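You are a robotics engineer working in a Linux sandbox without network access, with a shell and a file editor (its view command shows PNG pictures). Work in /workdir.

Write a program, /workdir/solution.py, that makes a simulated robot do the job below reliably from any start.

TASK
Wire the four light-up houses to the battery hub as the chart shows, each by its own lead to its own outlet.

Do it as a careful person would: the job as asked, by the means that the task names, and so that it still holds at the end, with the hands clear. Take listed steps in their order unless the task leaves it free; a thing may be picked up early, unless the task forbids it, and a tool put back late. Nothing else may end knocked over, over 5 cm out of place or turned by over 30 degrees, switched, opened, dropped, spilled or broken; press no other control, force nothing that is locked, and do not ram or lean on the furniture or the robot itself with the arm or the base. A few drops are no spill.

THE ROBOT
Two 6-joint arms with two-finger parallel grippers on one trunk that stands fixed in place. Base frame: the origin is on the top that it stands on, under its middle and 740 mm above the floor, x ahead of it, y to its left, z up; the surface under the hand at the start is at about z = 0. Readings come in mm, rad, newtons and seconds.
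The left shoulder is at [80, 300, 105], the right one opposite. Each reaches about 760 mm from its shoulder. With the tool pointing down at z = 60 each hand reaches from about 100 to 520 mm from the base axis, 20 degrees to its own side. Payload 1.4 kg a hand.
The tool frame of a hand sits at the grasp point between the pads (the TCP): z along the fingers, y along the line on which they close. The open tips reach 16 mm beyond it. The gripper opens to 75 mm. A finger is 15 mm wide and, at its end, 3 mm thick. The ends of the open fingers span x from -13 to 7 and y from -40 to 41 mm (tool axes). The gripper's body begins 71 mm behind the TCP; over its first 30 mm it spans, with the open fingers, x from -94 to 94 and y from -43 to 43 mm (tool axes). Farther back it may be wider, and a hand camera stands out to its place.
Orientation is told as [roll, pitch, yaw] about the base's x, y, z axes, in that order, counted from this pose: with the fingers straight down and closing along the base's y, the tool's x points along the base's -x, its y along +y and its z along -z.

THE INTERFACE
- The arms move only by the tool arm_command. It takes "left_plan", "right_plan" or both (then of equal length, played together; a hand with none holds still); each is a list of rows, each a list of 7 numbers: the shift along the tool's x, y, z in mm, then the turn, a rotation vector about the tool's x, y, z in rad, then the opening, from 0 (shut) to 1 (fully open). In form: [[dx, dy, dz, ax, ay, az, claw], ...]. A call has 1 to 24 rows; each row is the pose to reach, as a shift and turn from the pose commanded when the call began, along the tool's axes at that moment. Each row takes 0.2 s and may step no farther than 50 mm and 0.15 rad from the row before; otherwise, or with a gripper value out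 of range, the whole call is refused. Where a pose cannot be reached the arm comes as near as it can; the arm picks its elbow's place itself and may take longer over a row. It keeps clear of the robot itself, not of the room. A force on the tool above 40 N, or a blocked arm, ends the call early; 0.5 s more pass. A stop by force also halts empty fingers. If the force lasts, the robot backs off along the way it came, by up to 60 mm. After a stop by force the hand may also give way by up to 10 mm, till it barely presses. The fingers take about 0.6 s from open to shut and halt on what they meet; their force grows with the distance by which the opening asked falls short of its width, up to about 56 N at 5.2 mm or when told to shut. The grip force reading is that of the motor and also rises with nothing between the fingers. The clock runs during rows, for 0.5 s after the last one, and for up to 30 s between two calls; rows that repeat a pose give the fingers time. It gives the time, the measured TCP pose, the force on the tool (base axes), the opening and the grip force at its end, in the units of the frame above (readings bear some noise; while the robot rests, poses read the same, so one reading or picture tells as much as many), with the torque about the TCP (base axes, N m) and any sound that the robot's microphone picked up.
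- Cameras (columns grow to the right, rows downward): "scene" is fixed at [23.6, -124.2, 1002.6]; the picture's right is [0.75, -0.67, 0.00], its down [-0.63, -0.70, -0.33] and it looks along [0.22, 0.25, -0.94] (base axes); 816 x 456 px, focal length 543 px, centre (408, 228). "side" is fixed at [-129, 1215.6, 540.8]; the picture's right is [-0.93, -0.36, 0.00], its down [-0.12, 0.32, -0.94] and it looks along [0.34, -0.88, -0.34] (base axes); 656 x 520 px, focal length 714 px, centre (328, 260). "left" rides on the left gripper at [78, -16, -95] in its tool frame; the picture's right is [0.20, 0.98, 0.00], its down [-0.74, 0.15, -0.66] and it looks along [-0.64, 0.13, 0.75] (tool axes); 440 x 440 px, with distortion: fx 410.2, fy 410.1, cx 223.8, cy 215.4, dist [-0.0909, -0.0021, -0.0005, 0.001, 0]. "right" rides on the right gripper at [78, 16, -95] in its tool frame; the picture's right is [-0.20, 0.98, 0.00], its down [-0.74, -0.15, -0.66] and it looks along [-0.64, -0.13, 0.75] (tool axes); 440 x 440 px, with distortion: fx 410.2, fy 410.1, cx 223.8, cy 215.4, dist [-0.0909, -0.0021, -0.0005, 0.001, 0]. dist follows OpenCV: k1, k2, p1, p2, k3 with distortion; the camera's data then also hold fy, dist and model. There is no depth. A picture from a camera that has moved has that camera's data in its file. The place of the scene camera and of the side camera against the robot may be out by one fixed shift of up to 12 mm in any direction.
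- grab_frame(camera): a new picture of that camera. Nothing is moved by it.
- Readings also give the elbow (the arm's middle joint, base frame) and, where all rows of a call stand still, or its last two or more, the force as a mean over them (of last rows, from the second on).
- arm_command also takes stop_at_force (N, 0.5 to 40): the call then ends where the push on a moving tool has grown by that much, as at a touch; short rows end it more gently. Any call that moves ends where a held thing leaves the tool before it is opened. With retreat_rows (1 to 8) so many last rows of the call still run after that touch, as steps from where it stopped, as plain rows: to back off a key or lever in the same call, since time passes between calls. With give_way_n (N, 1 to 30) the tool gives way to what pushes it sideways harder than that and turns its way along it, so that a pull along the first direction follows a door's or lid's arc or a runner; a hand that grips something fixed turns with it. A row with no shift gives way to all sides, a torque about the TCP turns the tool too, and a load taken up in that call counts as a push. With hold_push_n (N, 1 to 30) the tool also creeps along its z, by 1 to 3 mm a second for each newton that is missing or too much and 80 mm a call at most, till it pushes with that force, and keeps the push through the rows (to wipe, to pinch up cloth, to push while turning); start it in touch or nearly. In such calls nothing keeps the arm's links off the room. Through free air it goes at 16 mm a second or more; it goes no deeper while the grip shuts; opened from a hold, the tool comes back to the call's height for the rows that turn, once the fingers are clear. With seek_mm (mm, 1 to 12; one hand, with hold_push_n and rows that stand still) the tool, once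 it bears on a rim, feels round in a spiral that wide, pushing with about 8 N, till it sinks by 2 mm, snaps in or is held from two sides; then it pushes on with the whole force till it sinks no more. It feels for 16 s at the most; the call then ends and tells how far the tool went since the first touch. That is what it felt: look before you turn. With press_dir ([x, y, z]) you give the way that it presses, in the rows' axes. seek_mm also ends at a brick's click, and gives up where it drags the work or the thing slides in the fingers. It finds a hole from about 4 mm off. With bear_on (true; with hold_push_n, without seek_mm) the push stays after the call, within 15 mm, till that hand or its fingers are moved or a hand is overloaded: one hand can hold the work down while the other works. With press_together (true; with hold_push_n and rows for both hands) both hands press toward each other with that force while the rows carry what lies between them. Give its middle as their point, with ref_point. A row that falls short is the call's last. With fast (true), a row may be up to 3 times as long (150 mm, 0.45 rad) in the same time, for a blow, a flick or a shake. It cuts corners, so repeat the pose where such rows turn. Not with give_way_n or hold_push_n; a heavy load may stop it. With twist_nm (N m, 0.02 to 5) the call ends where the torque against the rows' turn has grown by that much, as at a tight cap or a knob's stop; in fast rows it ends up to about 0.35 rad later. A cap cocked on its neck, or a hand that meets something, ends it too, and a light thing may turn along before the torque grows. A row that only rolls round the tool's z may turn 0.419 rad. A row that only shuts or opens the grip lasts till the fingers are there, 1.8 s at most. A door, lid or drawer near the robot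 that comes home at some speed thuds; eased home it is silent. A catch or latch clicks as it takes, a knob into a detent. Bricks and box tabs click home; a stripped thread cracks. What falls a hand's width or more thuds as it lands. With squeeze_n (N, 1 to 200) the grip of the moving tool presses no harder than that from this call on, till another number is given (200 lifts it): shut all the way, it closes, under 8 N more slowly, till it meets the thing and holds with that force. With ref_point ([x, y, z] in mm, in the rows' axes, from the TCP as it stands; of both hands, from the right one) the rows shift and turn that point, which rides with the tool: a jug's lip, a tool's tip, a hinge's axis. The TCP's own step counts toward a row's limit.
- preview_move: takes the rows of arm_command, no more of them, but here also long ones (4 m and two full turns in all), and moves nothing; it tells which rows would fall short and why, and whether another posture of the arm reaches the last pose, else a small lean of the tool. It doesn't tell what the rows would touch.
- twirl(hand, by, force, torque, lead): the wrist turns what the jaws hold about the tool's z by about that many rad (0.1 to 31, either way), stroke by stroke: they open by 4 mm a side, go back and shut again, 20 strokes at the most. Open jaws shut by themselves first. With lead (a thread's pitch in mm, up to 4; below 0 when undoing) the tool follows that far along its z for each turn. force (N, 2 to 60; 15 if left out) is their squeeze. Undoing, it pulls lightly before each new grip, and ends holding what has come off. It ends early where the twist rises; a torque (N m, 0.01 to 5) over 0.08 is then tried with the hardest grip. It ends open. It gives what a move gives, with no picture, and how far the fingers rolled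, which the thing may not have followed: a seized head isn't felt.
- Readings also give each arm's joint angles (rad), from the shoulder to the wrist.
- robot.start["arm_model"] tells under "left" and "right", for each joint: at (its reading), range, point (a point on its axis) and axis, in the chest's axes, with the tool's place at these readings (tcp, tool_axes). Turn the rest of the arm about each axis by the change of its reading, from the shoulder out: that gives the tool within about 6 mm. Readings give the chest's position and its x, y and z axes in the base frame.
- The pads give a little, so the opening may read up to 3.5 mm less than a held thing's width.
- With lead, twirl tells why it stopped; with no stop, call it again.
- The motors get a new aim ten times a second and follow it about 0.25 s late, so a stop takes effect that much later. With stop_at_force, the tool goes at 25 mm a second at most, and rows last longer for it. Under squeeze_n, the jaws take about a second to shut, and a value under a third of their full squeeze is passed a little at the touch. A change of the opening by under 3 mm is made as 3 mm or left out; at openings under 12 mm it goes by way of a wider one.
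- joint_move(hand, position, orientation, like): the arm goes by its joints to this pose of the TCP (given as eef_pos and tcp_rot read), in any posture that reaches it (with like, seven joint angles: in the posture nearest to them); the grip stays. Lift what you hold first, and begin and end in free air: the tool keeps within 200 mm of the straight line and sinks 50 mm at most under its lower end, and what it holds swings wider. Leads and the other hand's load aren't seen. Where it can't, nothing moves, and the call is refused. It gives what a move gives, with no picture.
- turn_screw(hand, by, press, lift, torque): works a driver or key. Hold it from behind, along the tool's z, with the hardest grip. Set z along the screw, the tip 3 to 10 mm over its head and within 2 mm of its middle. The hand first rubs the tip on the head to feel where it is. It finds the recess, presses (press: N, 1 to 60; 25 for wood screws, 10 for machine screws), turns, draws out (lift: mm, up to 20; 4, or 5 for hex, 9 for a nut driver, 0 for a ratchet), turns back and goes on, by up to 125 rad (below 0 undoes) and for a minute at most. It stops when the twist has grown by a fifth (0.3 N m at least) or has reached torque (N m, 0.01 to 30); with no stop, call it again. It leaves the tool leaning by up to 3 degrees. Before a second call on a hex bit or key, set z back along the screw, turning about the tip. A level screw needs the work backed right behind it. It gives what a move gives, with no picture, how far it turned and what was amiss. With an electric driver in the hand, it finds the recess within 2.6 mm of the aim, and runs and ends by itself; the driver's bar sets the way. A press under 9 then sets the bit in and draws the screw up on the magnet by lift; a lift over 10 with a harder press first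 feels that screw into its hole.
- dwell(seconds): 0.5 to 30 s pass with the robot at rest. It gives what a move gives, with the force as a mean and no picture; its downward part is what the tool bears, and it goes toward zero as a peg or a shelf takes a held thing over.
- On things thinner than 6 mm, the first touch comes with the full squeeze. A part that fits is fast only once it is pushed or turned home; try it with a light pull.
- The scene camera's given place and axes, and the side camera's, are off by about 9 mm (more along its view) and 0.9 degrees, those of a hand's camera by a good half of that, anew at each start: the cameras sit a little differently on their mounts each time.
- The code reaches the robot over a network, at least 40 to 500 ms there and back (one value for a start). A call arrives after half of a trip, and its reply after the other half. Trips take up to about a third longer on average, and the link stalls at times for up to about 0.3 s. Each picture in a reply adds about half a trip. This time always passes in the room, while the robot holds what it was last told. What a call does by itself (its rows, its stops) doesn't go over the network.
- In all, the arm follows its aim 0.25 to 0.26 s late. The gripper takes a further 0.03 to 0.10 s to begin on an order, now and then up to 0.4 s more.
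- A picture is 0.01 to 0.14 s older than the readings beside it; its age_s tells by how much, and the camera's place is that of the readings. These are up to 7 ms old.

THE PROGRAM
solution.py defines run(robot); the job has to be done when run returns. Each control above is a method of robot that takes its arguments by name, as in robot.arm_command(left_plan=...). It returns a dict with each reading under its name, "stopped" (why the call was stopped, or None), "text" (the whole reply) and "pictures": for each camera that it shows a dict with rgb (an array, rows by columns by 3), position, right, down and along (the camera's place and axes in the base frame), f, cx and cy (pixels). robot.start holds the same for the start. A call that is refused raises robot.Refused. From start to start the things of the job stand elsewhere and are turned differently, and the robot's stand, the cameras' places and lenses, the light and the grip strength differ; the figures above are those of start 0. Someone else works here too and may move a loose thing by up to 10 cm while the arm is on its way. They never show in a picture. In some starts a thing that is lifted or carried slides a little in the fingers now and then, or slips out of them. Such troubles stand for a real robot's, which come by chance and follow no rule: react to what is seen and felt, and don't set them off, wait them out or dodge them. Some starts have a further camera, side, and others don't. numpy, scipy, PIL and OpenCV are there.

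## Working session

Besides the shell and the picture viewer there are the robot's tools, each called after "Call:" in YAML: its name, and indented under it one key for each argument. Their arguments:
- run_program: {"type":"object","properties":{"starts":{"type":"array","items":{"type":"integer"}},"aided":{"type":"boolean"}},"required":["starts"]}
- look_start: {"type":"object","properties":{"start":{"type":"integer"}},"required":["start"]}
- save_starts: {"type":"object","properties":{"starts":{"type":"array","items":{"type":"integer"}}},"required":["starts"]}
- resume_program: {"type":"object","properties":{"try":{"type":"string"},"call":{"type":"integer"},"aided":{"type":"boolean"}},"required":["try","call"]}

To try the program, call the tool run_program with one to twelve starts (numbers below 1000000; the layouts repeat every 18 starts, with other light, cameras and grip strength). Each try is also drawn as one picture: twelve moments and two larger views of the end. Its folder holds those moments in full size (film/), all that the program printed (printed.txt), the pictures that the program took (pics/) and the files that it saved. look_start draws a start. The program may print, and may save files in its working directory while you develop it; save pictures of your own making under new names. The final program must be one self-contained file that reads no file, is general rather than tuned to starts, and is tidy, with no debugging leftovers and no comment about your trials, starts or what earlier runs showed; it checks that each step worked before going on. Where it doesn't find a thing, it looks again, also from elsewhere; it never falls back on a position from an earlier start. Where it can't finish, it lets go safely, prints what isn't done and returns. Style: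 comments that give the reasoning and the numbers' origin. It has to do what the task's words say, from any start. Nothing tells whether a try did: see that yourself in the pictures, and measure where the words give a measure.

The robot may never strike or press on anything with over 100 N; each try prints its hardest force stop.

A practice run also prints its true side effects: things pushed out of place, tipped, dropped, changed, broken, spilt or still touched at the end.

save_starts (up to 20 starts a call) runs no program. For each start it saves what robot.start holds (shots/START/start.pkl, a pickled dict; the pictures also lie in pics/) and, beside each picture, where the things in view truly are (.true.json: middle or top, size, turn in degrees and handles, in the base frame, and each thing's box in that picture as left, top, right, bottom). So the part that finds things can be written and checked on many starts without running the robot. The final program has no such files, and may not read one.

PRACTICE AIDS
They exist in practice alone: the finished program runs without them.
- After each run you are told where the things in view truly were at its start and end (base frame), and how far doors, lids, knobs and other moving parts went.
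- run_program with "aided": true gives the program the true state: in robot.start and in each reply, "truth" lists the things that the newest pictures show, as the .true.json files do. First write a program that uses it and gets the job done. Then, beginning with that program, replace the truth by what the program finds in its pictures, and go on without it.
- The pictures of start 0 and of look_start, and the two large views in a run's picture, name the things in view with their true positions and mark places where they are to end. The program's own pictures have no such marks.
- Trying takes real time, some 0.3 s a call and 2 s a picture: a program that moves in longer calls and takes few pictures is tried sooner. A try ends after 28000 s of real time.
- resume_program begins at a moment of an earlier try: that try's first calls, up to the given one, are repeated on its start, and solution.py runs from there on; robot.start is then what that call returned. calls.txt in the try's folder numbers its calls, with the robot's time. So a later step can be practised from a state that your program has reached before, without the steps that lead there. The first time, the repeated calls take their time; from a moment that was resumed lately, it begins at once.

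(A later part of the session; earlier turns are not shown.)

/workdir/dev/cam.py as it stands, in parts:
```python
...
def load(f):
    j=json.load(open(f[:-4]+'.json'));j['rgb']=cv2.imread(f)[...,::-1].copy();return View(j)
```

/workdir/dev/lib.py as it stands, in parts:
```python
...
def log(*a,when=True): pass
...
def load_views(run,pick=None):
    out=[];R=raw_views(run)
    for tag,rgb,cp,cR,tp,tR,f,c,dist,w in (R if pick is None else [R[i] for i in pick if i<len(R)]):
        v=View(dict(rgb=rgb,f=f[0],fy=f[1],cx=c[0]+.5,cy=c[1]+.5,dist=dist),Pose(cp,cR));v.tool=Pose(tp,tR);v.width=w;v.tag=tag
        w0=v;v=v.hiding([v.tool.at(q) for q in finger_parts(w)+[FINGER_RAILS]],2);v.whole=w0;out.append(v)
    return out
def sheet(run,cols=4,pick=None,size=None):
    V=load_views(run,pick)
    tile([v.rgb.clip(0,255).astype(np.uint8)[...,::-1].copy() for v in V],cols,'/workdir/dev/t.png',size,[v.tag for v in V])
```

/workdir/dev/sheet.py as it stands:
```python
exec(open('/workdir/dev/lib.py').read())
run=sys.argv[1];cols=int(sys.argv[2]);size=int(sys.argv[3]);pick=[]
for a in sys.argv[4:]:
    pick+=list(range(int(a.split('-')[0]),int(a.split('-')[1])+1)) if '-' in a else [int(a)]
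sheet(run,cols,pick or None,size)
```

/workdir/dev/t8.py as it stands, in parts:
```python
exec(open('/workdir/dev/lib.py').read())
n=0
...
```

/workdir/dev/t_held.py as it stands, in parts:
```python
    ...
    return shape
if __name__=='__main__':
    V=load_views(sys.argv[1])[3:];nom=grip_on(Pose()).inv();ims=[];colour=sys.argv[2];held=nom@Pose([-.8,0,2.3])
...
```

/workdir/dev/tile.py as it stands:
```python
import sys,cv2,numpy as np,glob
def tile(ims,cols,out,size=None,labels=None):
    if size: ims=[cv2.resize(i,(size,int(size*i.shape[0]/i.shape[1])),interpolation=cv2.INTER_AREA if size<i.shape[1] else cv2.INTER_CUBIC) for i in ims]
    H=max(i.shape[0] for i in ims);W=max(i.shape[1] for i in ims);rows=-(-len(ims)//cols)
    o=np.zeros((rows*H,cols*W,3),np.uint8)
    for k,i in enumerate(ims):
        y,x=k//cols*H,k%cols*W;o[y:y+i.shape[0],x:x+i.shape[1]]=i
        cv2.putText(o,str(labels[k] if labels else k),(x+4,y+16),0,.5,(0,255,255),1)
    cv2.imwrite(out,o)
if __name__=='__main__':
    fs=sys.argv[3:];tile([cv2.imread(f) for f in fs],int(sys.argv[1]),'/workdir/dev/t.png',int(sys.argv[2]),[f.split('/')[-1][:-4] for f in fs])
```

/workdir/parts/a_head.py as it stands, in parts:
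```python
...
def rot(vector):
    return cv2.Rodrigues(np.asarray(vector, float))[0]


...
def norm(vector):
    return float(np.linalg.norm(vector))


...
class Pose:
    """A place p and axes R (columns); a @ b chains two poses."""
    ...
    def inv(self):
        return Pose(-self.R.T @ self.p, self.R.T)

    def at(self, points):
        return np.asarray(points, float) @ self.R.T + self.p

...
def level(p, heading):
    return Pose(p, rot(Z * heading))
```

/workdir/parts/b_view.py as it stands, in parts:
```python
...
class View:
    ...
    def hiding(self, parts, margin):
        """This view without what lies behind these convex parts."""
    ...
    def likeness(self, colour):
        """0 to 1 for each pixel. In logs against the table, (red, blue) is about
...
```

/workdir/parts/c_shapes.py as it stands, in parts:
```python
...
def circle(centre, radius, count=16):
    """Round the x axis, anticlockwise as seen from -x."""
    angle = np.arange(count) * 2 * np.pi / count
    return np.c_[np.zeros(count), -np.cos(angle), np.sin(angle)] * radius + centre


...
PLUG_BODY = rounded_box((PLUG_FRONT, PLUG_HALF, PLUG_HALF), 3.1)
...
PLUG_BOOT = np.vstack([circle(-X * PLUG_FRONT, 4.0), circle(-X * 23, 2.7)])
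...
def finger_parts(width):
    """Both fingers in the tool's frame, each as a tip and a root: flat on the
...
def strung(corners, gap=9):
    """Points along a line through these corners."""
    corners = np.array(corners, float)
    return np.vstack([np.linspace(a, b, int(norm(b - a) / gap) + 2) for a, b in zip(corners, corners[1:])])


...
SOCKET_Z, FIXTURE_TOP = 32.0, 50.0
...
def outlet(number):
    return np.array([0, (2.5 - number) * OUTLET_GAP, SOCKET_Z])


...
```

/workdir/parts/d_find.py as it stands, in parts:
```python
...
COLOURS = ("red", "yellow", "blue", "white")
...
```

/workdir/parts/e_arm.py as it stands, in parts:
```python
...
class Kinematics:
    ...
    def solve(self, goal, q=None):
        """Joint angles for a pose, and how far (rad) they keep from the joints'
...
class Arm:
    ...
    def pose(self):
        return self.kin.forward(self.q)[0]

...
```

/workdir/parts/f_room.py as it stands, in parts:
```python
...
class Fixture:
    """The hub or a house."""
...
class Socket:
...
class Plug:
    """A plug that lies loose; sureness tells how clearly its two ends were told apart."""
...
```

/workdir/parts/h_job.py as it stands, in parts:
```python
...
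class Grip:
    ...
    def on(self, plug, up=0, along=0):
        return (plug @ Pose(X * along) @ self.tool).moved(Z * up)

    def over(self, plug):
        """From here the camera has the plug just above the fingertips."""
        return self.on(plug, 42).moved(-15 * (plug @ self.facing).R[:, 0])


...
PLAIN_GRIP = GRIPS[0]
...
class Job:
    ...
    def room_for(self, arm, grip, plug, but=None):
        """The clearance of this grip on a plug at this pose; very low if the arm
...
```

```bash
cd /workdir && cat parts/c_shapes.py parts/d_find.py
```

```text
# ---------------------------------------------------------------- the things' shapes
# All sizes were measured in hand-camera pictures, scaled by the plug's 15 mm.

def box(low, high):
    return np.array(list(itertools.product(*zip(low, high))), float)


def circle(centre, radius, count=16):
    """Round the x axis, anticlockwise as seen from -x."""
    angle = np.arange(count) * 2 * np.pi / count
    return np.c_[np.zeros(count), -np.cos(angle), np.sin(angle)] * radius + centre


def rounded_box(half, radius):
    ways = np.array([w for w in itertools.product(range(4), repeat=3) if max(w) == 3], float)
    ways /= np.linalg.norm(ways, axis=1, keepdims=True)
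    return np.vstack([signs * (np.array(half) - radius + radius * ways) for signs in box([-1] * 3, [1] * 3)])


# A plug's frame lies in the middle of its body, x along the pin.
PLUG_HALF, PLUG_FRONT, PIN_TIP = 7.5, 14.0, 23.0
CORD_LENGTH = 470.0
PLUG_BODY = rounded_box((PLUG_FRONT, PLUG_HALF, PLUG_HALF), 3.1)
PLUG_PIN = np.vstack([circle(X * PLUG_FRONT, 2.6), circle(X * (PIN_TIP - 1.3), 2.6), circle(X * (PIN_TIP - 0.3), 2)])
PLUG_BOOT = np.vstack([circle(-X * PLUG_FRONT, 4.0), circle(-X * 23, 2.7)])
BODY, BOOT, PIN = range(3)


def plug_shape(colour, edge=leaving):
    def shape(view, pose):
        boot, normal = silhouette(view, pose, PLUG_BOOT, 2, [PLUG_BODY])
        flank = boot[:, 0] > -22.5      # the cord goes on from the boot's end
        return [(*silhouette(view, pose, PLUG_BODY, 2.5, [PLUG_BOOT, PLUG_PIN]), edge(colour)),
                (boot[flank], normal[flank], edge(colour)),
                (*silhouette(view, pose, PLUG_PIN, 1.5, [PLUG_BODY]), contrast)]
    return shape


def seated_shape(colour):
    """A plug in its socket; a plinth or the hub lies behind most of its outline."""
    def shape(view, pose):
        boot, normal = silhouette(view, pose, PLUG_BOOT, 2, [PLUG_BODY])
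        flank = boot[:, 0] > -22.5
        return [(*silhouette(view, pose, PLUG_BODY, 2, [PLUG_BOOT]), bounding(colour)),
                (boot[flank], normal[flank], bounding(colour))]
    return shape


def held_shape(colour, tool):
    """The outline of a plug's body between the fingers, but for what the finger
    on the camera's side hides."""
    def shape(view, pose):
        finger = min((tool.at(tip) for tip in finger_parts(14)[:2]), key=lambda tip: norm(tip[0] - view.pose.p))
        return [(*silhouette(view, pose, PLUG_BODY, 1.5, [PLUG_BOOT, pose.inv().at(finger)]), bounding(colour))]
    return shape


def finger_parts(width):
    """Both fingers in the tool's frame, each as a tip and a root: flat on the
    camera's side, wedge-shaped ahead and outside."""
    knee = [(7, 1, -11), (7, 7.6, -11), (-28.4, 0.8, -11), (-28.4, 3, -11)]
    tip = [(7, -0.1, 16), (7, 2.9, 16), (-2.8, -0.1, 16), (-10.7, 0.1, 10.8)]
    root = [(7, 22.8, -47.4), (1.8, 27.8, -54.7), (1.8, 2.7, -54.7), (-60, 1.7, -50), (-60, 8, -50)]
    return [(np.array(part + knee) + Y * width / 2) * [1, side, 1] for part in (tip, root) for side in (-1, 1)]


FINGER_RAILS = box((-50, -100, -80), (8, 100, -66))


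def strung(corners, gap=9):
    """Points along a line through these corners."""
    corners = np.array(corners, float)
    return np.vstack([np.linspace(a, b, int(norm(b - a) / gap) + 2) for a, b in zip(corners, corners[1:])])


def hand_points(mount, width):
    """Points on the edges of a hand, in its tool frame: the fingers with the
    beak that stands out ahead of them, the body, the wrist and the camera."""
    finger = strung([(-10, 5, -11), (-45, 28, -55), (-94, 28, -55), (-94, 0, -52), (-70, 8, -44), (-47, 5, -33),
                     (-10.7, 1, 10.8), (-2.8, 0, 16), (7, 2.9, 16), (7, 7.6, -11), (7, 22.8, -47), (2, 28, -55),
                     (-45, 28, -55)]) + Y * width / 2
    body = strung([(8, 0, -71), (8, 43, -71), (-94, 43, -71), (-94, 0, -71), (-80, 35, -130), (-140, 35, -130),
                   (-140, 35, -200), (-90, 45, -270), (-10, 45, -270), (-12, 35, -85)], 15)
    camera = np.vstack([mount.at(box((-13, -13, -26), (13, 13, 0))), strung([mount.p - 12 * Z, (-12, 0, -110)], 15)])
    return np.vstack([finger, finger * [1, -1, 1], body, body * [1, -1, 1], camera])


def finger_shape(width):
    parts = finger_parts(width)

    def shape(view, pose):
        groups = []
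        for k, part in enumerate(parts):
            points, normal = silhouette(view, pose, part, 2, [parts[(k + 2) % 4]])
            groups.append((points[points[:, 2] > -32], -normal[points[:, 2] > -32], darker))
        return groups
    return shape


# The digits printed on the hub and the chart, 100 high: x, y of their outlines.
DIGITS = {
    1: [[36, 0, 36, 15, 13, 15, 13, 100, -5, 100, -30, 84, -30, 68, -6, 83, -6, 15, -31, 15, -31, 0]],
    2: [[35, 0, 35, 16, -12, 16, -4, 26, 23, 50, 31, 63, 33, 71, 32, 82, 29, 89, 21, 96, 9, 101, -10, 101,
         -21, 96, -29, 89, -35, 73, -14, 72, -10, 82, 0, 86, 10, 82, 13, 71, 7, 60, -19, 36, -31, 22,
         -35, 14, -35, 0]],
    3: [[29, 9, 35, 23, 34, 34, 27, 46, 11, 51, 23, 56, 30, 64, 33, 75, 30, 86, 24, 94, 13, 100, -6, 101,
         -18, 98, -30, 89, -35, 74, -15, 73, -12, 81, -5, 85, 3, 85, 9, 82, 12, 74, 11, 67, 5, 60, -11, 59,
         -11, 43, 1, 42, 10, 39, 14, 33, 14, 25, 9, 17, 0, 15, -12, 18, -17, 29, -37, 27, -35, 19, -29, 8,
         -15, 0, 5, -1, 23, 4]],
    4: [[26, 20, 40, 20, 40, 35, 26, 35, 26, 100, 4, 100, -38, 35, -38, 20, 7, 20, 7, 0, 26, 0],
        [7, 35, -22, 35, 8, 82]],
}


def digit_outlines(digit, foot, up):
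    """A digit that stands on foot and reads from -x; up is as long as it is high."""
    outlines = [np.reshape(outline, (-1, 2)) / 100 for outline in DIGITS[digit]]
    return [foot - np.outer(o[:, 0], Y * norm(up)) + np.outer(o[:, 1], up) for o in outlines]


def digit_edges(digit, foot, up):
    return [s for o in digit_outlines(digit, foot, up) for s in loop(o, np.cross(-Y, up) / norm(up))]


# The frames of the hub and the houses lie on the table under the middle of the
# face with the sockets; x points into that face.
SOCKET_Z, FIXTURE_TOP = 32.0, 50.0
OUTLET_GAP, HUB_HALF, HUB_DEPTH = 40.0, 84.0, 68.0
PLINTH_HALF, PLINTH_DEPTH = 42.0, 84.0
FRONT_X, FRONT_HALF, EAVES_Z, RIDGE_Z = 49.8, 35.0, 112.0, 147.0


def outlet(number):
    return np.array([0, (2.5 - number) * OUTLET_GAP, SOCKET_Z])


HUB_LINES = [
    Lines([s for n in DIGITS for s in digit_edges(n, outlet(n) + [0, 0.3, -28.4], Z * 13.6)]),
    Lines([s for n in DIGITS for s in digit_edges(n, outlet(n) + [4.3, 0.1, 18], X * 28.9)], gap=3),
    Lines([s for n in DIGITS for s in loop(circle(outlet(n), 3.55, 24), -X)], thin_line)]


def hub_shape(view, pose):
    """The small digits, the large ones on top and the outlets' rings."""
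    return [lines(view, pose) for lines in HUB_LINES]


def on_front(*corners):
    return [(FRONT_X, y, z) for y, z in corners]


PLINTH = box((0, -PLINTH_HALF, 1.5), (PLINTH_DEPTH, PLINTH_HALF, FIXTURE_TOP - 0.15))
HOUSE_LINES = [
    Lines(loop(circle(Z * SOCKET_Z, 3.3, 24)[::-1], -X), gap=0.8),
    Lines([(*on_front((-FRONT_HALF, 49.85), (FRONT_HALF, 49.85)), Z)], gap=2.5),
    Lines(loop(on_front((-7.7, 50), (7.7, 50), (7.7, 83.1), (-7.7, 83.1)), -X)[1:]
          + loop(on_front((7.4, 102), (-7.4, 102), (-7.4, 116.6), (7.4, 116.6)), -X), gap=2.5)]


def house_shape(view, pose):
    """The socket, the foot of the house's front, its door and window, and the plinth."""
    points, normal = silhouette(view, pose, PLINTH, 4)
    near = points[:, 0] < 30     # farther back, neighbours and the chart lie behind it
    return [lines(view, pose) for lines in HOUSE_LINES] + [(points[near], normal[near], darker)]


# The chart's frame lies in its lowest number's square, x into the card, z up
# along it. The card leans back by 0.5 rad, about 210 mm behind the hub's face.
CHART_ROWS = np.outer(np.arange(4), Z * 50.0)
# The fields of a row: their middle's y and z, and their half sizes.
CHART_SQUARE, CHART_BAR = (0, 0, 24.8, 19.8), (107.1, -11.8, 73.9, 6.3)
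CHART_NAME, CHART_ICON = (280, 0, 65, 19), (369, -7, 13, 12.5)


def patch(centre, y, z, half_y, half_z, count=2):
    """A grid of points over an upright rectangle."""
    return np.array([(0, y + a * half_y, z + b * half_z) for a in np.linspace(-1, 1, count)
                     for b in np.linspace(-1, 1, count)]) + centre


CHART_LINES = [Lines([s for row in CHART_ROWS for s in loop(patch(row, *field)[[0, 2, 3, 1]], -X)], gap=gap)
               for field, gap in ((CHART_SQUARE, 4), (CHART_BAR, 10))]
CHART_DIGITS = {n: Lines(digit_edges(n, Z * -16.3, Z * 33)) for n in DIGITS}


def chart_shape(view, pose):
    """The dark squares with the outlets' numbers and the bars in the leads' colours."""
    return [lines(view, pose) for lines in CHART_LINES]

# ---------------------------------------------------------------- finding things

COLOURS = ("red", "yellow", "blue", "white")


def find_camera(picture, mount, width):
    """Where a hand's camera truly sits on the tool, from the fingers' outline.
    It may be 20 mm off along its view and 15 mm (44 px) across."""
    view, stated, shape = View(picture), mount.inv(), finger_shape(width)
    view.pose = Pose()
    tries = []
    for depth in range(-24, 25, 4):
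        pose = stated.moved(stated.p / norm(stated.p) * depth)
        score, shift = slide(view, shape, pose, 48)
        tries.append((score, pose.moved(np.r_[shift, 0] / view.scale(pose.p))))
    tries.sort(key=lambda t: -t[0])
    doubt = spread_of([4, 4, 8, 0.007, 0.007, 0.007])
    best = max((fit_shape(view, shape, stated, doubt, (8, 6, 4, 3, 2, 2), pose) for _, pose in tries[:3]),
               key=lambda fit: fit.support)
    return best.pose.inv() if best.support > 0.65 else None


def search(view, shape, guesses, turns=(-0.07, 0, 0.07)):
    """Fits of a shape from guesses that may be 50 px off across the view, a
    tenth along it, and turned; one for each place, the best first."""
    tries = []
    for guess, nearer, turn in itertools.product(guesses, (-0.07, 0, 0.07), turns):
        pose = Pose(guess.p + nearer * (view.pose.p - guess.p), rot(Z * turn) @ guess.R)
        score, shift = slide(view, shape, pose, 50)
        tries.append((score, pose.moved(view.pose.R[:, :2] @ shift / view.scale(pose.p))))
    fits, begun = [], []
    for score, pose in sorted(tries, key=lambda t: -t[0]):
        spot = view.project(pose.p)
        if score > 0.15 and len(begun) < 9 and sum(norm(spot - other) < 25 for other in begun) < 3:
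            begun.append(spot)
            fits.append(fit_shape(view, shape, pose, spread_of([20, 20, 20, 0.06, 0.06, 0.1]), (10, 8, 6, 4, 3, 2, 2)))
    fits.sort(key=lambda fit: -fit.support * min(fit.count, 150))
    return [fit for k, fit in enumerate(fits) if all(norm(fit.pose.p - f.pose.p) > 50 for f in fits[:k])]


def plug_score(view, colour, pose, shifts):
    """For each shift in pixels, how well the colour fills a plug at this pose:
    1 if it lies all inside the outline and along the cord, and nowhere round."""
    like, step = view.likeness(colour), 1.5 * view.scale(pose.p)
    groups = plug_shape(colour)(view, pose)
    points, normal = (np.concatenate([g[k] for g in groups[:PIN]]) for k in (0, 1))
    uv = view.project(pose.at(points))
    ends = view.project(pose.at(np.outer([-20, -24, -28, -32, 20, 24, 28, 32], X)))
    inside = np.vstack([uv - step * normal, np.repeat(ends[:4], 2, axis=0)]) + shifts[:, None]
    outside = np.vstack([uv + step * normal, np.repeat(ends[4:], 2, axis=0)]) + shifts[:, None]
    seen = sample(view.free, inside) * sample(view.free, outside)
    # What is hidden counts as a poor match.
    return (seen * (sample(like, inside) - sample(like, outside)) + 0.25 * (1 - seen)).mean(axis=1)


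def cord_end(view, colour, pose):
    """From -1 to 1: how much more of the colour shows behind a plug at this pose,
    where its boot and cord belong, than ahead of it."""
    along = np.r_[-31:-16:2.0, 17:32:2.0]
    uv = view.project(pose.at(np.outer(along, X)))
    body = cv2.convexHull(view.project(pose.at(PLUG_BODY)).astype(np.float32))
    seen = np.array([cv2.pointPolygonTest(body, tuple(p), True) < -2 for p in uv.tolist()])
    if colour != "white":       # the nearer of pin and boot shows against the body too
        seen |= (abs(along) < PIN_TIP) & (along * pose.inv().at(view.pose.p)[0] > 0)
    like = sample(view.likeness(colour), uv)
    return float(np.mean(seen * sample(view.free, uv) * np.sign(along) * (1 - 2 * like)))


def find_plugs(view, colour):
    """The plugs of this colour that lie on the table, as fits."""
    mask = (view.likeness(colour) * view.free > 0.5).astype(np.uint8)
    thick = cv2.GaussianBlur(cv2.distanceTransform(cv2.morphologyEx(mask, cv2.MORPH_CLOSE, np.ones((3, 3))),
                                                   cv2.DIST_L2, 5), (0, 0), 1.5)
    rows, cols = np.nonzero((thick >= cv2.dilate(thick, np.ones((7, 7)))) & (thick > 3))
    grid = np.array(list(itertools.product(range(-6, 7, 2), repeat=2)), float)
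    fits, tried = [], []
    for k in np.argsort(-thick[rows, cols]):
        uv = np.array([cols[k], rows[k]], float)
        place = view.on_level(uv, PLUG_HALF)
        scale = view.scale(place)
        # A cord is 1.8 mm thick from its middle, a plug 7.5 to 11.
        if (scale < 0.9 or not 3.5 < thick[rows[k], cols[k]] / scale < 14 or place[0] > 560
                or any(norm(place - other) < 12 for other in tried)):
            continue
        tried.append(place)
        tries = []
        for heading in np.arange(24) * np.pi / 12:
            scores = plug_score(view, colour, level(place, heading), grid * scale)
            tries.append((scores.max(), level(view.on_level(uv + grid[scores.argmax()] * scale, PLUG_HALF), heading)))
        tries.sort(key=lambda t: -t[0])
        if tries[0][0] < 0.35:
            continue
        best = max((fit_plug(view, colour, pose) for _, pose in tries[:4]), key=lambda fit: fit.rating)
        # The body is alike at both ends, so weigh the plug against its reverse.
        pair = [best, fit_plug(view, colour, best.pose @ level((0, 0, 0), np.pi))]
        merits = [fit.rating + 0.3 * cord_end(view, colour, fit.pose) for fit in pair]
        best = pair[np.argmax(merits)]
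        best.reverse, best.sureness = pair[np.argmin(merits)].pose, min(np.ptp(merits), 0.25)
        if best.rating > 0.5 and all(norm(best.pose.p - f.pose.p) > 12 for f in fits):
            fits.append(best)
    return fits


def fit_plug(view, colour, guess):
    """A plug that lies on the table, or on a cord, about at this pose."""
    scale = view.scale(guess.p)
    reach = max(3, round(2.5 * scale))
    flat, doubt = level([*guess.p[:2], PLUG_HALF], guess.heading), spread_of([12, 12, 4, 0.05, 0.05, 0.2])
    fit = fit_shape(view, plug_shape(colour), flat, doubt, (reach, reach, 3, 2, 2), guess)
    if scale > 2:       # from close by, glossy faces show their true edges beyond the colour
        fit = fit_shape(view, plug_shape(colour, bounding), flat, doubt, (3, 2, 2), fit.pose)
    fit.rating = (fit.support + plug_score(view, colour, fit.pose, np.zeros((1, 2)))[0]) / 2
    return fit


def crossings(view, colour, pose):
    """The places along a plug at which other leads' cords lie across its body."""
    def shown(y):
        uv = view.project(pose.at(along[:, None] * X + [0, y, PLUG_HALF + 1.5]))
        like = sum(sample(view.likeness(c), uv) for c in COLOURS if c != colour) * sample(view.free, uv)
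        return along[(like > 0.6) & (abs(along) < PLUG_FRONT + abs(y))]

    along = np.arange(-24, 25, 1.0)
    over = shown(0)
    if len(over) < 2:       # a cord is 3.6 mm thick
        return along[:0]
    # Beside the plug, cords that lie farther off on the table show too.
    return np.r_[over, [x for y in (-10, 10) for x in shown(y) if abs(over - x).min() < 10]]
```

```bash
cd /workdir && cat > dev/layouts.py <<'E'
exec(open('/workdir/dev/lib.py').read())
BG={'red':(0,0,220),'yellow':(0,200,230),'blue':(220,80,0),'white':(255,255,255)}
def layout(s):
    T={}
    for f in glob.glob(f'/workdir/shots/{s}/pics/*.true.json'):
        for t in json.load(open(f))['things']: T[(t['name'],tuple(t['centre']))]=t
    return list(T.values())
if __name__=='__main__':
    ims=[]
    for s in range(18):
        T=layout(s);im=np.full((330,640,3),90,np.uint8)
        P=lambda p:(int((760-p[1])*.5),int((560-p[0])*.55))
        for t in T:
            c=t['name'].split()[0]
            if t['name'].endswith('plug'): cv2.circle(im,P(t['centre']),5,BG[c],-1)
            elif t['name'].endswith('lead'):
                cv2.polylines(im,[np.array([P(q) for q in t['corners']])],True,BG[c],1)
            else:
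                cv2.circle(im,P(t['centre']),8,(0,0,0),1);cv2.putText(im,t['name'][:3],P(t['centre']),0,.35,(200,255,200))
        for y in (-300,0,300): cv2.circle(im,P((60,y)),20,(0,0,0),2)
        cv2.line(im,P((425,760)),P((425,-500)),(0,0,0))
        cv2.putText(im,str(s),(5,20),0,.7,(255,255,255));ims.append(im)
    cv2.imwrite('/workdir/dev/t.png',np.vstack([np.hstack(ims[k:k+3]) for k in range(0,18,3)]))
E
python3 dev/layouts.py
```

```text
(no output)
```

View /workdir/dev/t.png

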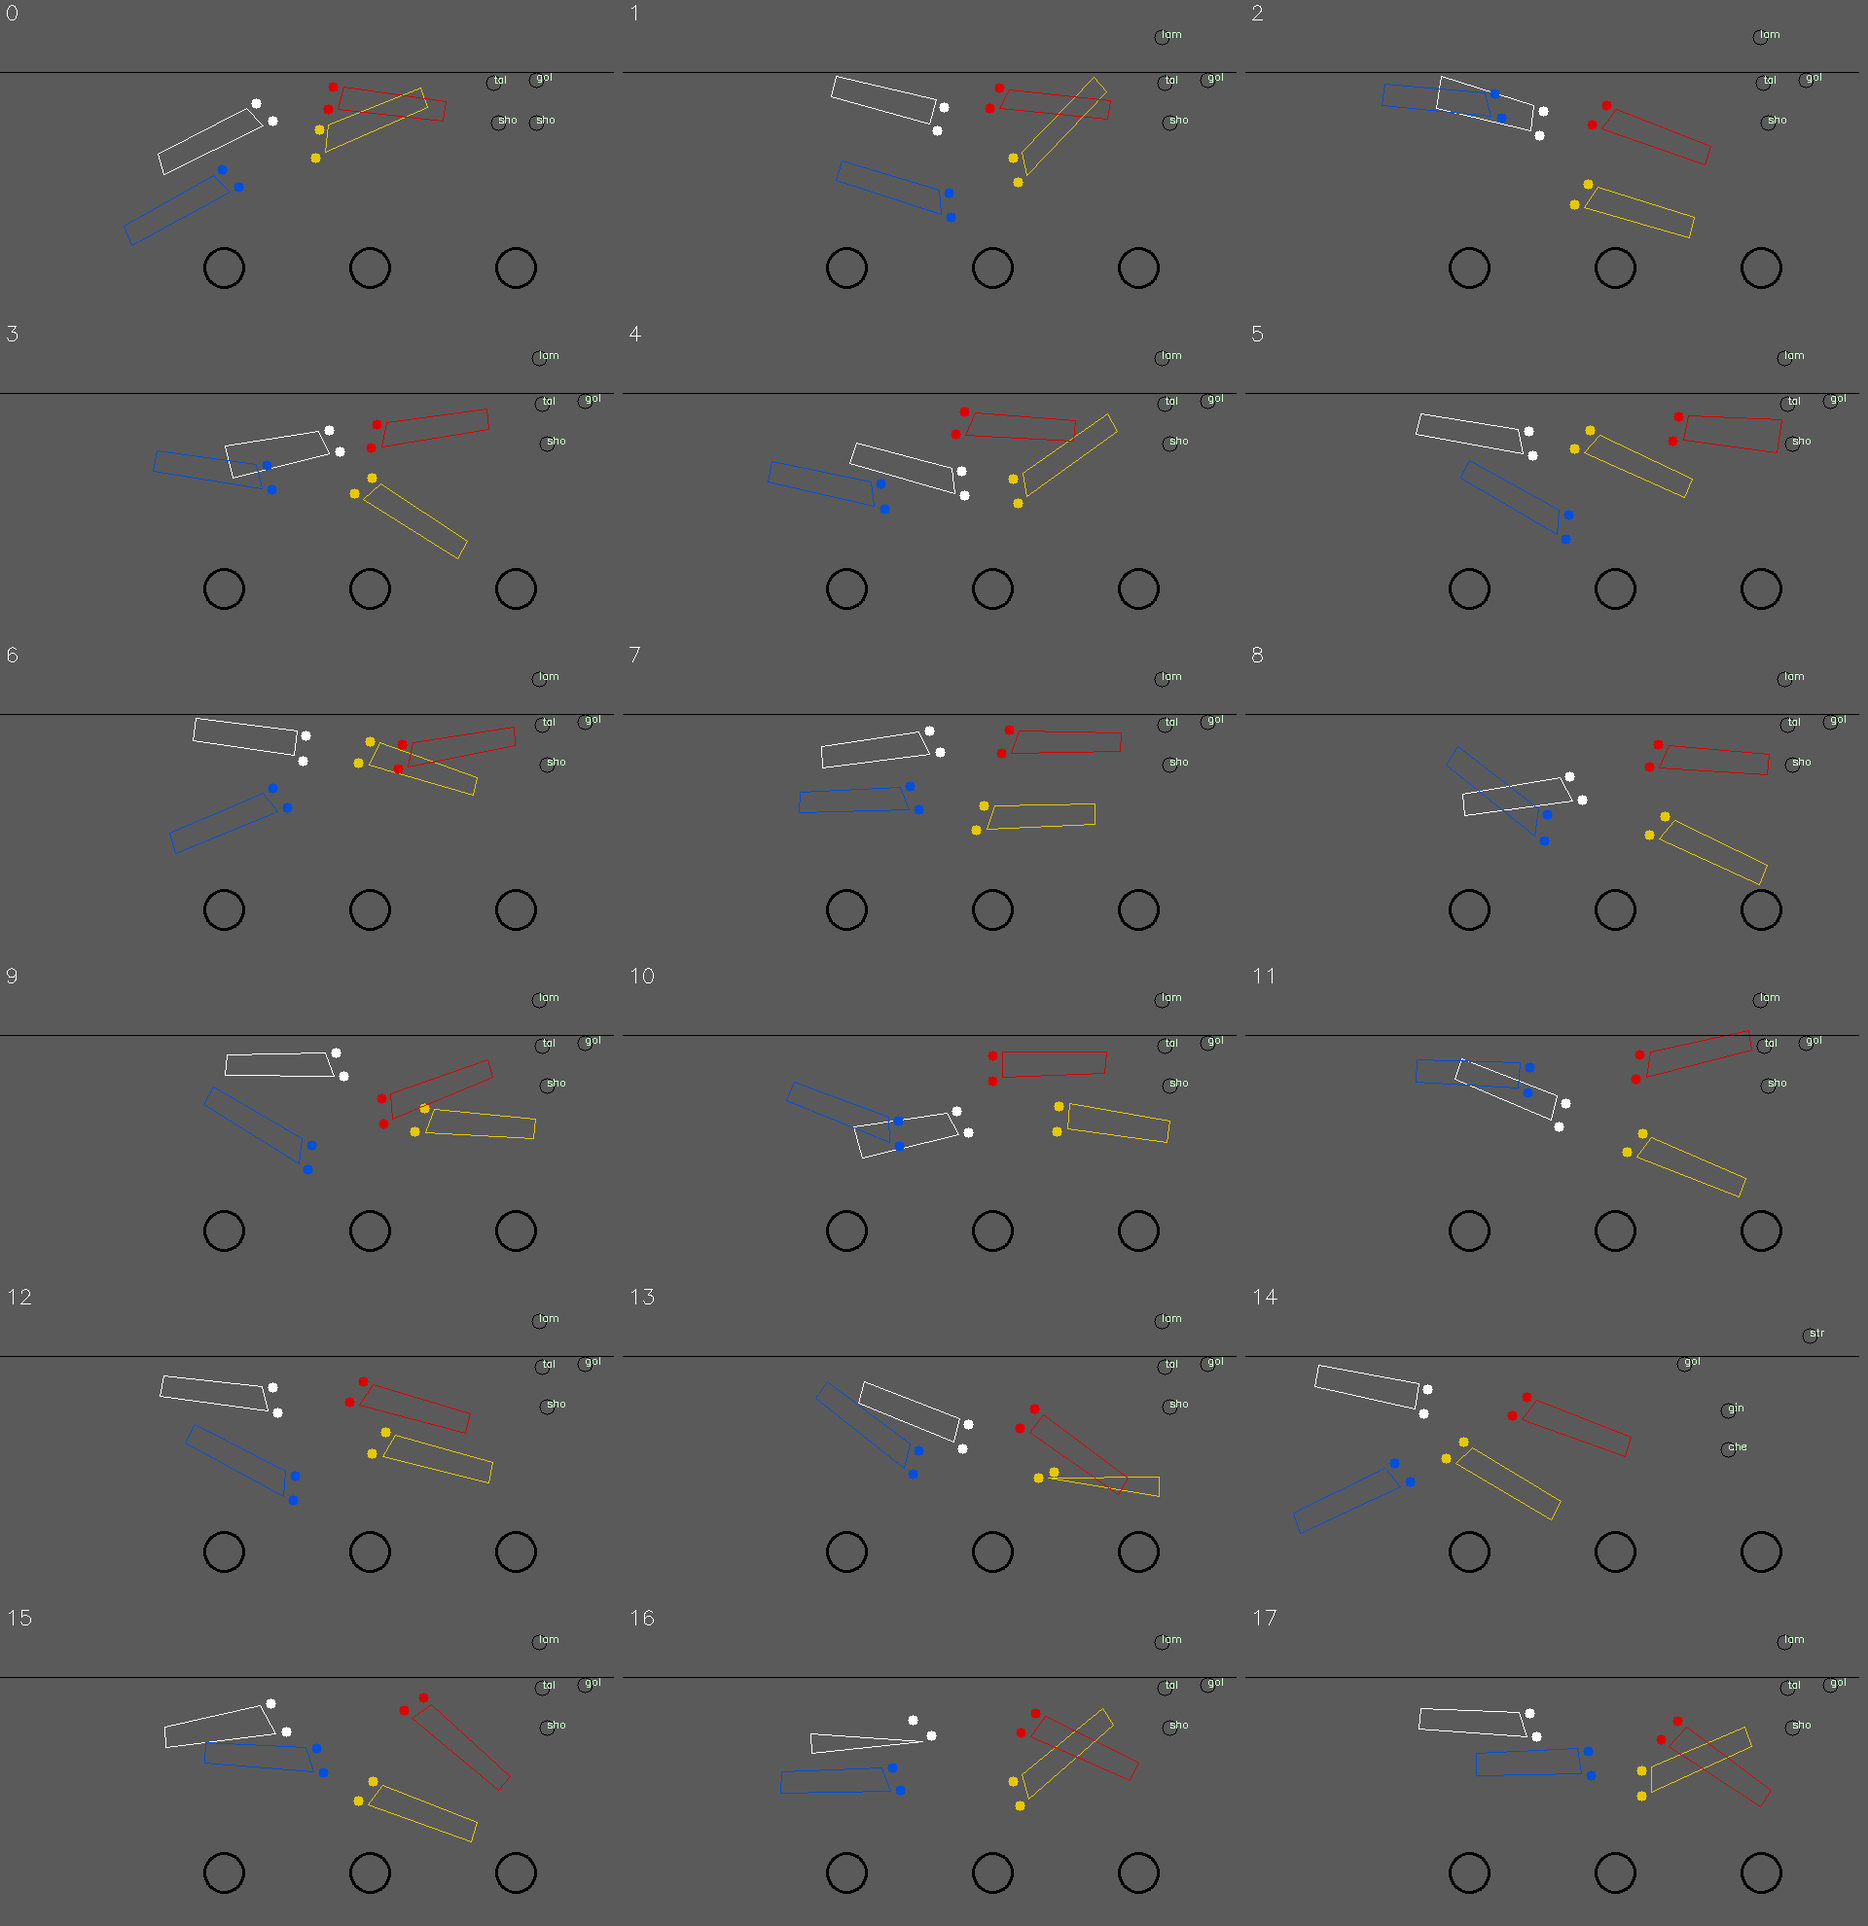

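```bash
cd /workdir && ls dev; cat > dev/fake.py <<'E'
exec(open('/workdir/dev/lib.py').read())
exec(open('/workdir/dev/layouts.py').read().split('\n',1)[1].split("if __name__")[0])
class FakeRobot:
    def __init__(s,n): s.start=pickle.load(open(f'/workdir/shots/{n}/start.pkl','rb'))
HUBY={0:100,2:50,11:50,14:290}
def fake_job(n):
    job=Job(FakeRobot(n));room=job.room;hy=HUBY.get(n,0)
    room.hub=Fixture(hub_shape);room.hub.pose=Pose([425,hy,0])
    for c,dy,num in (('red',200,4),('white',300,3),('yellow',400,1),('blue',-210,2)):
        h=Fixture(house_shape);h.pose=Pose([425,hy+dy,0]);room.houses.append(h)
        room.sockets+=[Socket(f'outlet {num}',room.hub,outlet(num),c),Socket('its house',h,Z*SOCKET_Z,c)]
    room.span=(hy-325,hy+515)
    T=layout(n)
    for t in T:
        if t['name'].endswith('plug'):
            c=t['name'].split()[0];L=[l for l in T if l['name']==c+' lead']
            if not L: continue
            K=np.array(L[0]['corners']);p=np.array(t['centre']);k=K[np.linalg.norm(K-p,axis=1).argmin()];d=p-k
            if norm(d)>30: d=p-np.array(L[0]['centre'])
            if all(norm(q.pose.p-p)>5 for q in room.plugs): room.plugs.append(Plug(c,level([p[0],p[1],7.5],np.arctan2(d[1],d[0]))))
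    for l in T:
        if l['name'].endswith('lead'):
            K=np.array(l['corners']);pts=strung(np.vstack([K,K[:1]]),3)
            room.cords[l['name'].split()[0]][np.linalg.norm(room.cells[:,None,:2]-pts[:,:2],axis=2).min(axis=1)<4]=1
    return job
E
cat > dev/t1.py <<'E'
exec(open('/workdir/dev/fake.py').read())
job=fake_job(3);job.room.plugs=[]
for arm in job.hands.arms[:1]:
  for x in range(340,119,-20):
    row=[]
    for y in range(560,-161,-60):
        ok=[h for h in range(-150,151,15) if job.room_for(arm,PLAIN_GRIP,level([x,y,7.5],np.radians(h)))>8]
        row.append(f"{ok[0]:4d}..{ok[-1]:<4d}"+('*' if len(ok)!=(ok[-1]-ok[0])//15+1 else ' ') if ok else ' '*11)
    print(x,''.join(row))
print('   ',''.join(f'{y:^11d}' for y in range(560,-161,-60)))
E
time python3 dev/t1.py
```

```text
ba.py
base.py
brief.sh
build.py
cal2.py
cal3.pkl
cal3.py
cal4.py
cal5.py
cal6.py
cal7.py
cal8.py
cal9.py
cal_f.py
cal_plug.py
cam.py
ed.py
fit.py
layouts.py
lefts.png
lib.py
plot.py
rect.py
scenes0.png
scenes1.png
scenes2.png
sheet.py
t.png
t1.py
t2.png
t2.py
t3.pkl
t3.py
t4.py
t5.py
t6.py
t7.py
t8.py
t_held.py
tile.py
x_collect.py
x_common.py
x_debug.py
x_grasp.py
x_grasp2.py
x_grasp3.py
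x_survey.py
340                        -15..105 * -45..105   -90..90   -105..75   -105..75   -120..60   -120..60   -135..45   -120..30   -120..15   -105..-15  
320                        -15..105 * -45..105   -90..90    -90..75   -105..75   -120..60   -120..45   -135..45   -120..30   -120..15   -105..-15  
300                        -15..105 * -45..105   -90..90    -90..75   -105..60   -120..60   -135..45   -135..45   -135..30   -135..15   -120..-15  
280                        -15..105 * -45..105 * -75..90  * -90..75  *-105..60  *-120..60   -135..45   -150..45   -150..30   -135..15   -120..0    
260                        -15..105 * -45..105 * -75..90  * -90..75  *-120..60  *-120..45   -135..45   -150..30   -150..30   -135..15   -135..0    
240                        -15..105 * -45..105 * -75..90  * -90..75  *-120..60  *-135..45  *-135..45   -150..30   -150..30   -150..15   -135..0    
220                        -15..105 * -45..105 * -75..90  * -90..75  *-120..45  *-135..45  *-150..30   -150..30  *-150..30  *-150..15   -135..0    
200                        -15..105 * -45..105 * -75..90  * -90..60  *-120..45  *-135..30  *-150..-15  -150..-45  -150..30  *-150..15  *-135..0    
180                        -15..105 * -45..120 *  75..90    -90..-75  -120..45  *-135..0   *-150..-15  -150..-45  -150..-60  -150..15  *-150..0   *
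160                        -15..105 * -45..120 *                      -120..30  *-135..0   *-150..-30 *-150..-60  -150..-75  -150..15  *-150..0   *
140                        -15..105 *                                 -135..30  *-150..0   *-150..-30 *-150..-60  -150..-75  -150..-90  -150..-15 *
120                        -15..150 *                                            -150..0   *-150..-30 *-105..-75  -120..-90  -150..-90  -150..-15 *
        560        500        440        380        320        260        200        140        80         20         -40       -100       -160    
real	0m8.610s
user	0m8.592s
sys	0m0.220s
```

```bash
cd /workdir && cat > dev/t1.py <<'E'
exec(open('/workdir/dev/fake.py').read())
job=fake_job(3);job.room.plugs=[];job.room.span=(-325,900)
def code(arm,x,y,h):
    r=job.room_for(arm,PLAIN_GRIP,level([x,y,7.5],np.radians(h)))
    return '#' if r>8 else ('.' if r<-90 else 'c')
for arm in job.hands.arms[:1]:
  for x in range(300,119,-20):
    print(x,' '.join(''.join(code(arm,x,y,h) for h in range(-120,121,20)) for y in range(540,-121,-60)))
print('   ',' '.join(f'{y:^13d}' for y in range(540,-121,-60)))
k=arm.kin;print(k.range);print(k.solve(PLAIN_GRIP.over(level([240,300,7.5],0))),k.solve(PLAIN_GRIP.on(level([240,300,7.5],0))))
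E
time python3 dev/t1.py
```

```text
300 ....######### ...########## ...########## ..##########. ..#########.. .##########.. ##########... ##########... #########.... #########.... ########..... #######......
280 ....######### ....######### ...########## ...###c#####. ..###cc####.. .####c####... ##########... #########.... #########.... #########.... ########..... #######......
260 ....######### ....######### ...####c##### ...###cc####. ..###ccc###.. .###cc####... ####c#####... #########.... #########.... #########.... ########..... #######......
240 ....######### ....######### ....###cc#### ...###ccc###. ..###ccc###.. .###ccc###... ####c####.... #########.... #########.... #########.... ########..... #######......
220 ....######### ....####c#### ....###cc#### ...###ccc###. ..##cccc###.. .##cccc###... ###cc####.... ###c#####.... ######c##.... #####cc#..... #####c##..... #######......
200 .....######## ....####c#### ....###cc#### ...###ccc###. ..##cccc###.. .##cccc###... ###cc####.... ###c###c#.... #####ccc..... ####cccc..... ####cccc..... ####c##......
180 .....######## .....###cc### ....###ccc### ....cccccc##. ..#ccccccc#.. .##cccccc.... ##ccc####.... ##cc###c..... #####ccc..... ####cccc..... ####cccc..... ####cc#......
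160 .....######## .....###cc### .....##cccc## ....cccccccc. ...ccccccc... .cccccccc.... ##cccc##..... ##cc###c..... #####ccc..... ####cccc..... ###ccccc..... ###ccc#......
140 .....######## .....###ccc## .....##ccccc# ....cccccccc. .....ccc..... .cccccccc.... #ccccc##..... ##cc###c..... #####ccc..... ###ccccc..... ###ccccc..... ###ccc#......
120 ......####### .....###ccc## .....##cccccc ......ccccc.. ......c...... ..ccccc...... cccccc##..... #ccc###c..... c###ccc...... c##cccc...... ##ccccc...... ##cccc#......
         540           480           420           360           300           240           180           120           60             0            -60          -120     
[[-2.58  3.02]
 [-1.54  2.06]
 [ 0.03  3.05]
 [-1.54  1.54]
 [ 0.03  3.11]
 [-2.06  2.06]]
(array([ 0.  , -0.81,  2.59,  0.86,  1.57,  0.  ]), np.float64(0.4648087457255041)) (array([ 0.  , -0.7 ,  2.73,  0.62,  1.57,  0.  ]), np.float64(0.32701671264975785))
real	0m4.938s
user	0m4.894s
sys	0m0.240s
```

```bash
cd /workdir && awk '$1>=886 && $1<=945' runs/016_start0/log.txt | grep -v -e sight -e fit | cut -c1-130 | head -24; python3 dev/sheet.py 016_start0 4 400 201 205 206 207 208 209 210 224
```

```text
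  886 v199   travel left 1 legs to [231. 180. 138] miss [-4.7 -2.  -1.9]
  886 v200  hunt white [260.  160.    7.5] True
  886 v200    note white [[351,241, 5], -78, 0.85, 72), [326,204, 7], 114, 0.81, 69)]
  886 v200 NOTE order ('white',)
  886 v200 CHOOSE white [351. 241.   5] -78 left tilt 0.5 turned False lean 0 open 34 shift 0.0 its house 0.7
  893 v200   travel left 2 legs to [346. 263.  61] miss [5.1 -2.5  3.3]
  893 v201    note white [[348,241, 7], -79, 0.83, 75), [325,205, 7], -64, 0.82, 58)]
  896 v202    down 19 0 miss [0.5  0.3 -0.4] [0.4 -0.8 -1. ] [-16.  -6.   3.  26.   7.  31]
  899 v203    down 0 0 miss [-1.  -0.5  0.7] [-0.   0.1  0.2] [-16.  -6.   4.  22.  12.  31]
  902 v204     hold [-1.6 -0.1  1.1] [-1.   0.  -0.1] w 14.0 known 0.44 best 0.81 92
  905 v205     hold [-1.6 -0.1  1.1] [-1.  -1.6 -0.2] w 14.0 known 0.91 best 0.94 94
  914 v205   travel left 3 legs to [297. 405.  70] miss [10.1 -18.3   2.2]
  914 v206     hold [-2.1 -0.   0.6] [-0.3 -5.1  0.3] w 14.0 known 0.79 best 0.75 96
  916 v207     hold [-2.1 -0.   0.6] [-0.3 -5.1  0.3] w 14.0 known 0.69 best 0.76 96
  916 v207    tip [-41.1 -13.1   9.7] [-3.3 -0.9 -1. ]
  920 v208     hold [-2.1 -0.   0.6] [-0.3 -5.1  0.3] w 14.0 known 0.73 best 0.79 95
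  920 v208    tip [-21.1  -9.2  -0.2] [-2.6  0.5 -0.5]
  922 v209     hold [-2.1 -0.   0.6] [-0.3 -5.1  0.3] w 14.0 known 0.63 best 0.73 94
  922 v209    tip [-5.8 -7.3  0.5] [-2.3  0.3 -0.7]
  925 v210     hold [-2.1 -0.   0.6] [-0.3 -5.1  0.3] w 14.0 known 0.66 best 0.78 93
  925 v210    tip [-3.4 -7.1 -0.8] [-1.7 -0.2 -0.8]
  928 v211     hold [-1.9 -0.1  1. ] [-0.3 -2.   0.1] w 14.0 known 0.59 best 0.75 92
  928 v211    tip [-5.6 -5.2 -3. ] [-1.4  2.7 -0.3]
  931 v212    tip [-6.6 -4.2  0.4] [-1.4  0.  -0.5]
```

View /workdir/dev/t.png

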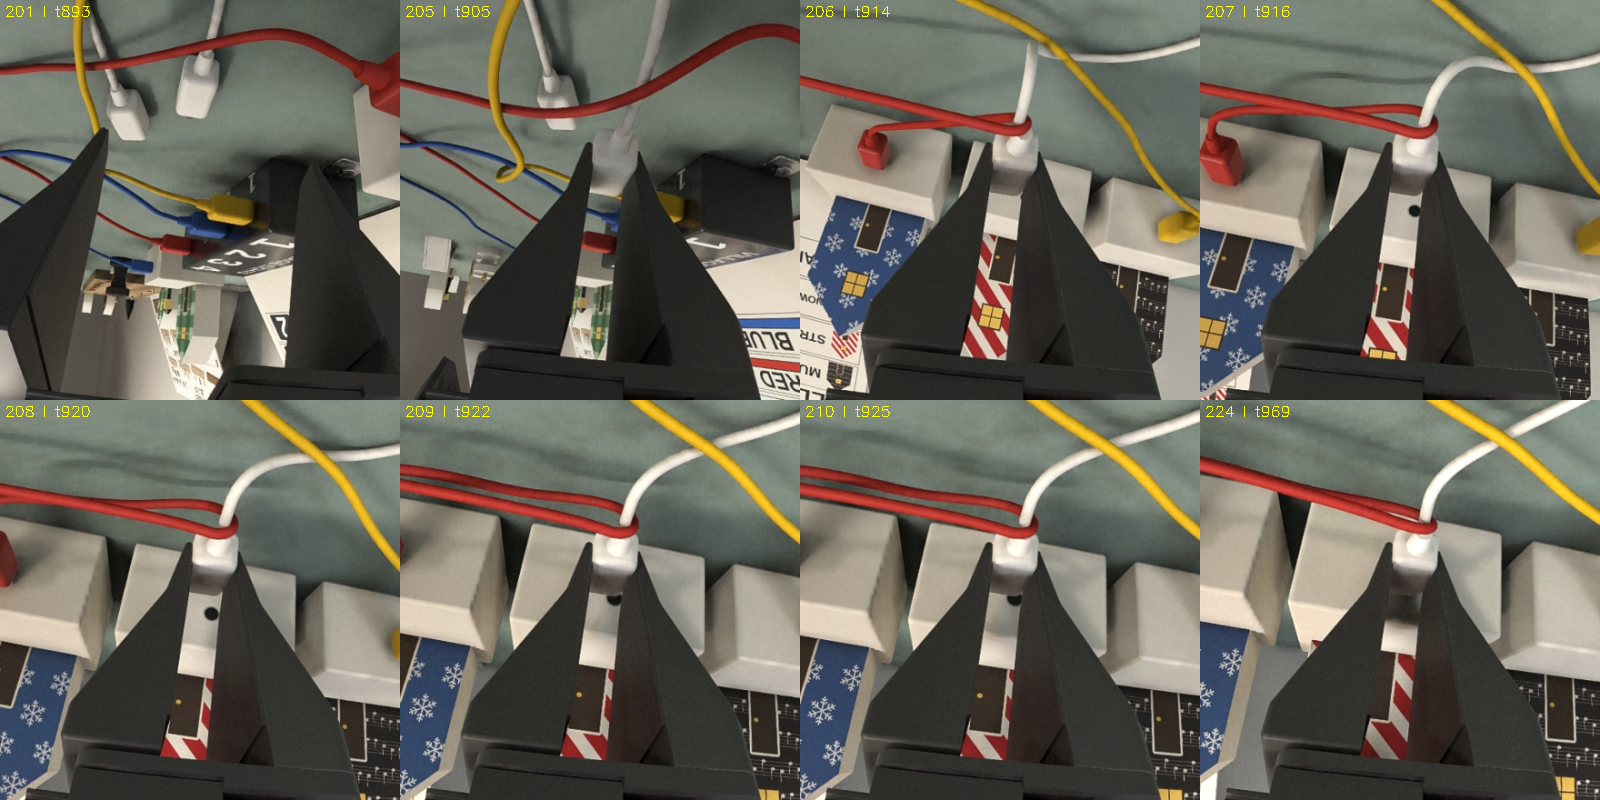

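```bash
cd /workdir && cp -r parts old/parts_016 && cat >> parts/d_find.py <<'E'


def caught_cord(view, colour, plug):
    """Does another lead's cord hang on the held plug, or the fingers' ends? It then
    hides them, while the cords on the table are hidden by them."""
    stub = np.vstack([circle(-X * 22, 2.2), circle(-X * 33, 2.2)])
    parts = [plug.at(part) for part in (PLUG_BODY, PLUG_BOOT, stub)] + [view.tool.at(tip) for tip in finger_parts(14)[:2]]
    covered = cv2.erode(view.whole.free - view.whole.hiding(parts, 0).free, np.ones((5, 5)))
    # A cord is 12 px thick there; gloss and coloured reflections are thinner or fainter.
    areas = [cv2.morphologyEx(np.float32(view.likeness(c) > 0.7), cv2.MORPH_OPEN, np.ones((6, 6))) * covered
             for c in COLOURS if c != colour]
    return max(area.sum() for area in areas)
E
cat > dev/t1.py <<'E'
exec(open('/workdir/dev/lib.py').read())
import re
def held_views(run):
    out={};col=None
    for l in open(f'/workdir/runs/{run}/log.txt'):
        m=re.match(r'\s*(\d+) v(\d+)\s+(.*)',l)
        if not m: continue
        w=m[3].split()
        if w[0]=='CHOOSE': col=w[1]
        if w[0]=='hold':
            n=[float(x) for x in re.findall(r'-?\d+\.?\d*',m[3])[:6]]
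            out[int(m[2])]=(col,PLAIN_GRIP.tool.inv()@Pose(n[:3],rot(np.radians(n[3:]))))
    return out
if __name__=='__main__':
  ims=[];tags=[]
  for run in sys.argv[1:]:
    H=held_views(run);ids=sorted(H);V=load_views(run,ids);res=[]
    for i,v in zip(ids,V):
        a=caught_cord(v,H[i][0],v.tool@H[i][1])
        if a>0:
            if not res or res[-1][0]<i-3: ims.append(v.rgb.clip(0,255).astype(np.uint8)[60:260,130:330,::-1].copy());tags.append(f'{run[2:]} {i} {a:.0f}')
            res.append((i,int(a)))
    print(run,len(ids),' '.join(f'{i}:{a}' for i,a in res))
  tile(ims,7,'/workdir/dev/t.png',220,tags)
E
python3 dev/t1.py 016_start0 016_start3 015_start0 015_start7 015_start12
```

```text
016_start0 69 20:91 21:79 29:13 54:10 75:25 76:8 100:25 118:521 119:467 120:579 121:582 122:554 123:575 124:566 125:585 126:569 127:578 128:579 129:762 130:740 145:1387 146:1393 147:719 188:32 204:568 206:377 207:409 208:428 209:411 210:418 211:357 213:339 214:341 215:332 219:323 221:313 222:322 223:236 224:228 233:603 234:574 235:541 278:546 279:533 280:537 281:537 282:530 283:523 284:533 290:5 319:2 320:166 321:13
016_start3 41 25:4 46:9 47:34 52:33 61:6 62:28 80:2 92:8 93:2 107:7 117:2 118:2 124:420 125:489 126:404 127:500 128:677 130:634 131:641 133:620 134:612 135:614 147:1 148:2 187:35 188:40
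015_start0 35 23:19 24:7 49:154 50:92 71:102 72:121 82:5 83:11 95:79 96:24 103:9 120:532 121:448 147:152 148:608 149:19 183:96 184:114 194:3
015_start7 34 22:1 90:873 91:898 92:3 105:32 107:26 125:130 126:234 141:278 142:537 143:3 172:15 178:17 205:20
015_start12 33 41:1 42:5 59:2 60:12 61:15 92:968 93:806 125:11 126:10 147:34 187:123
```

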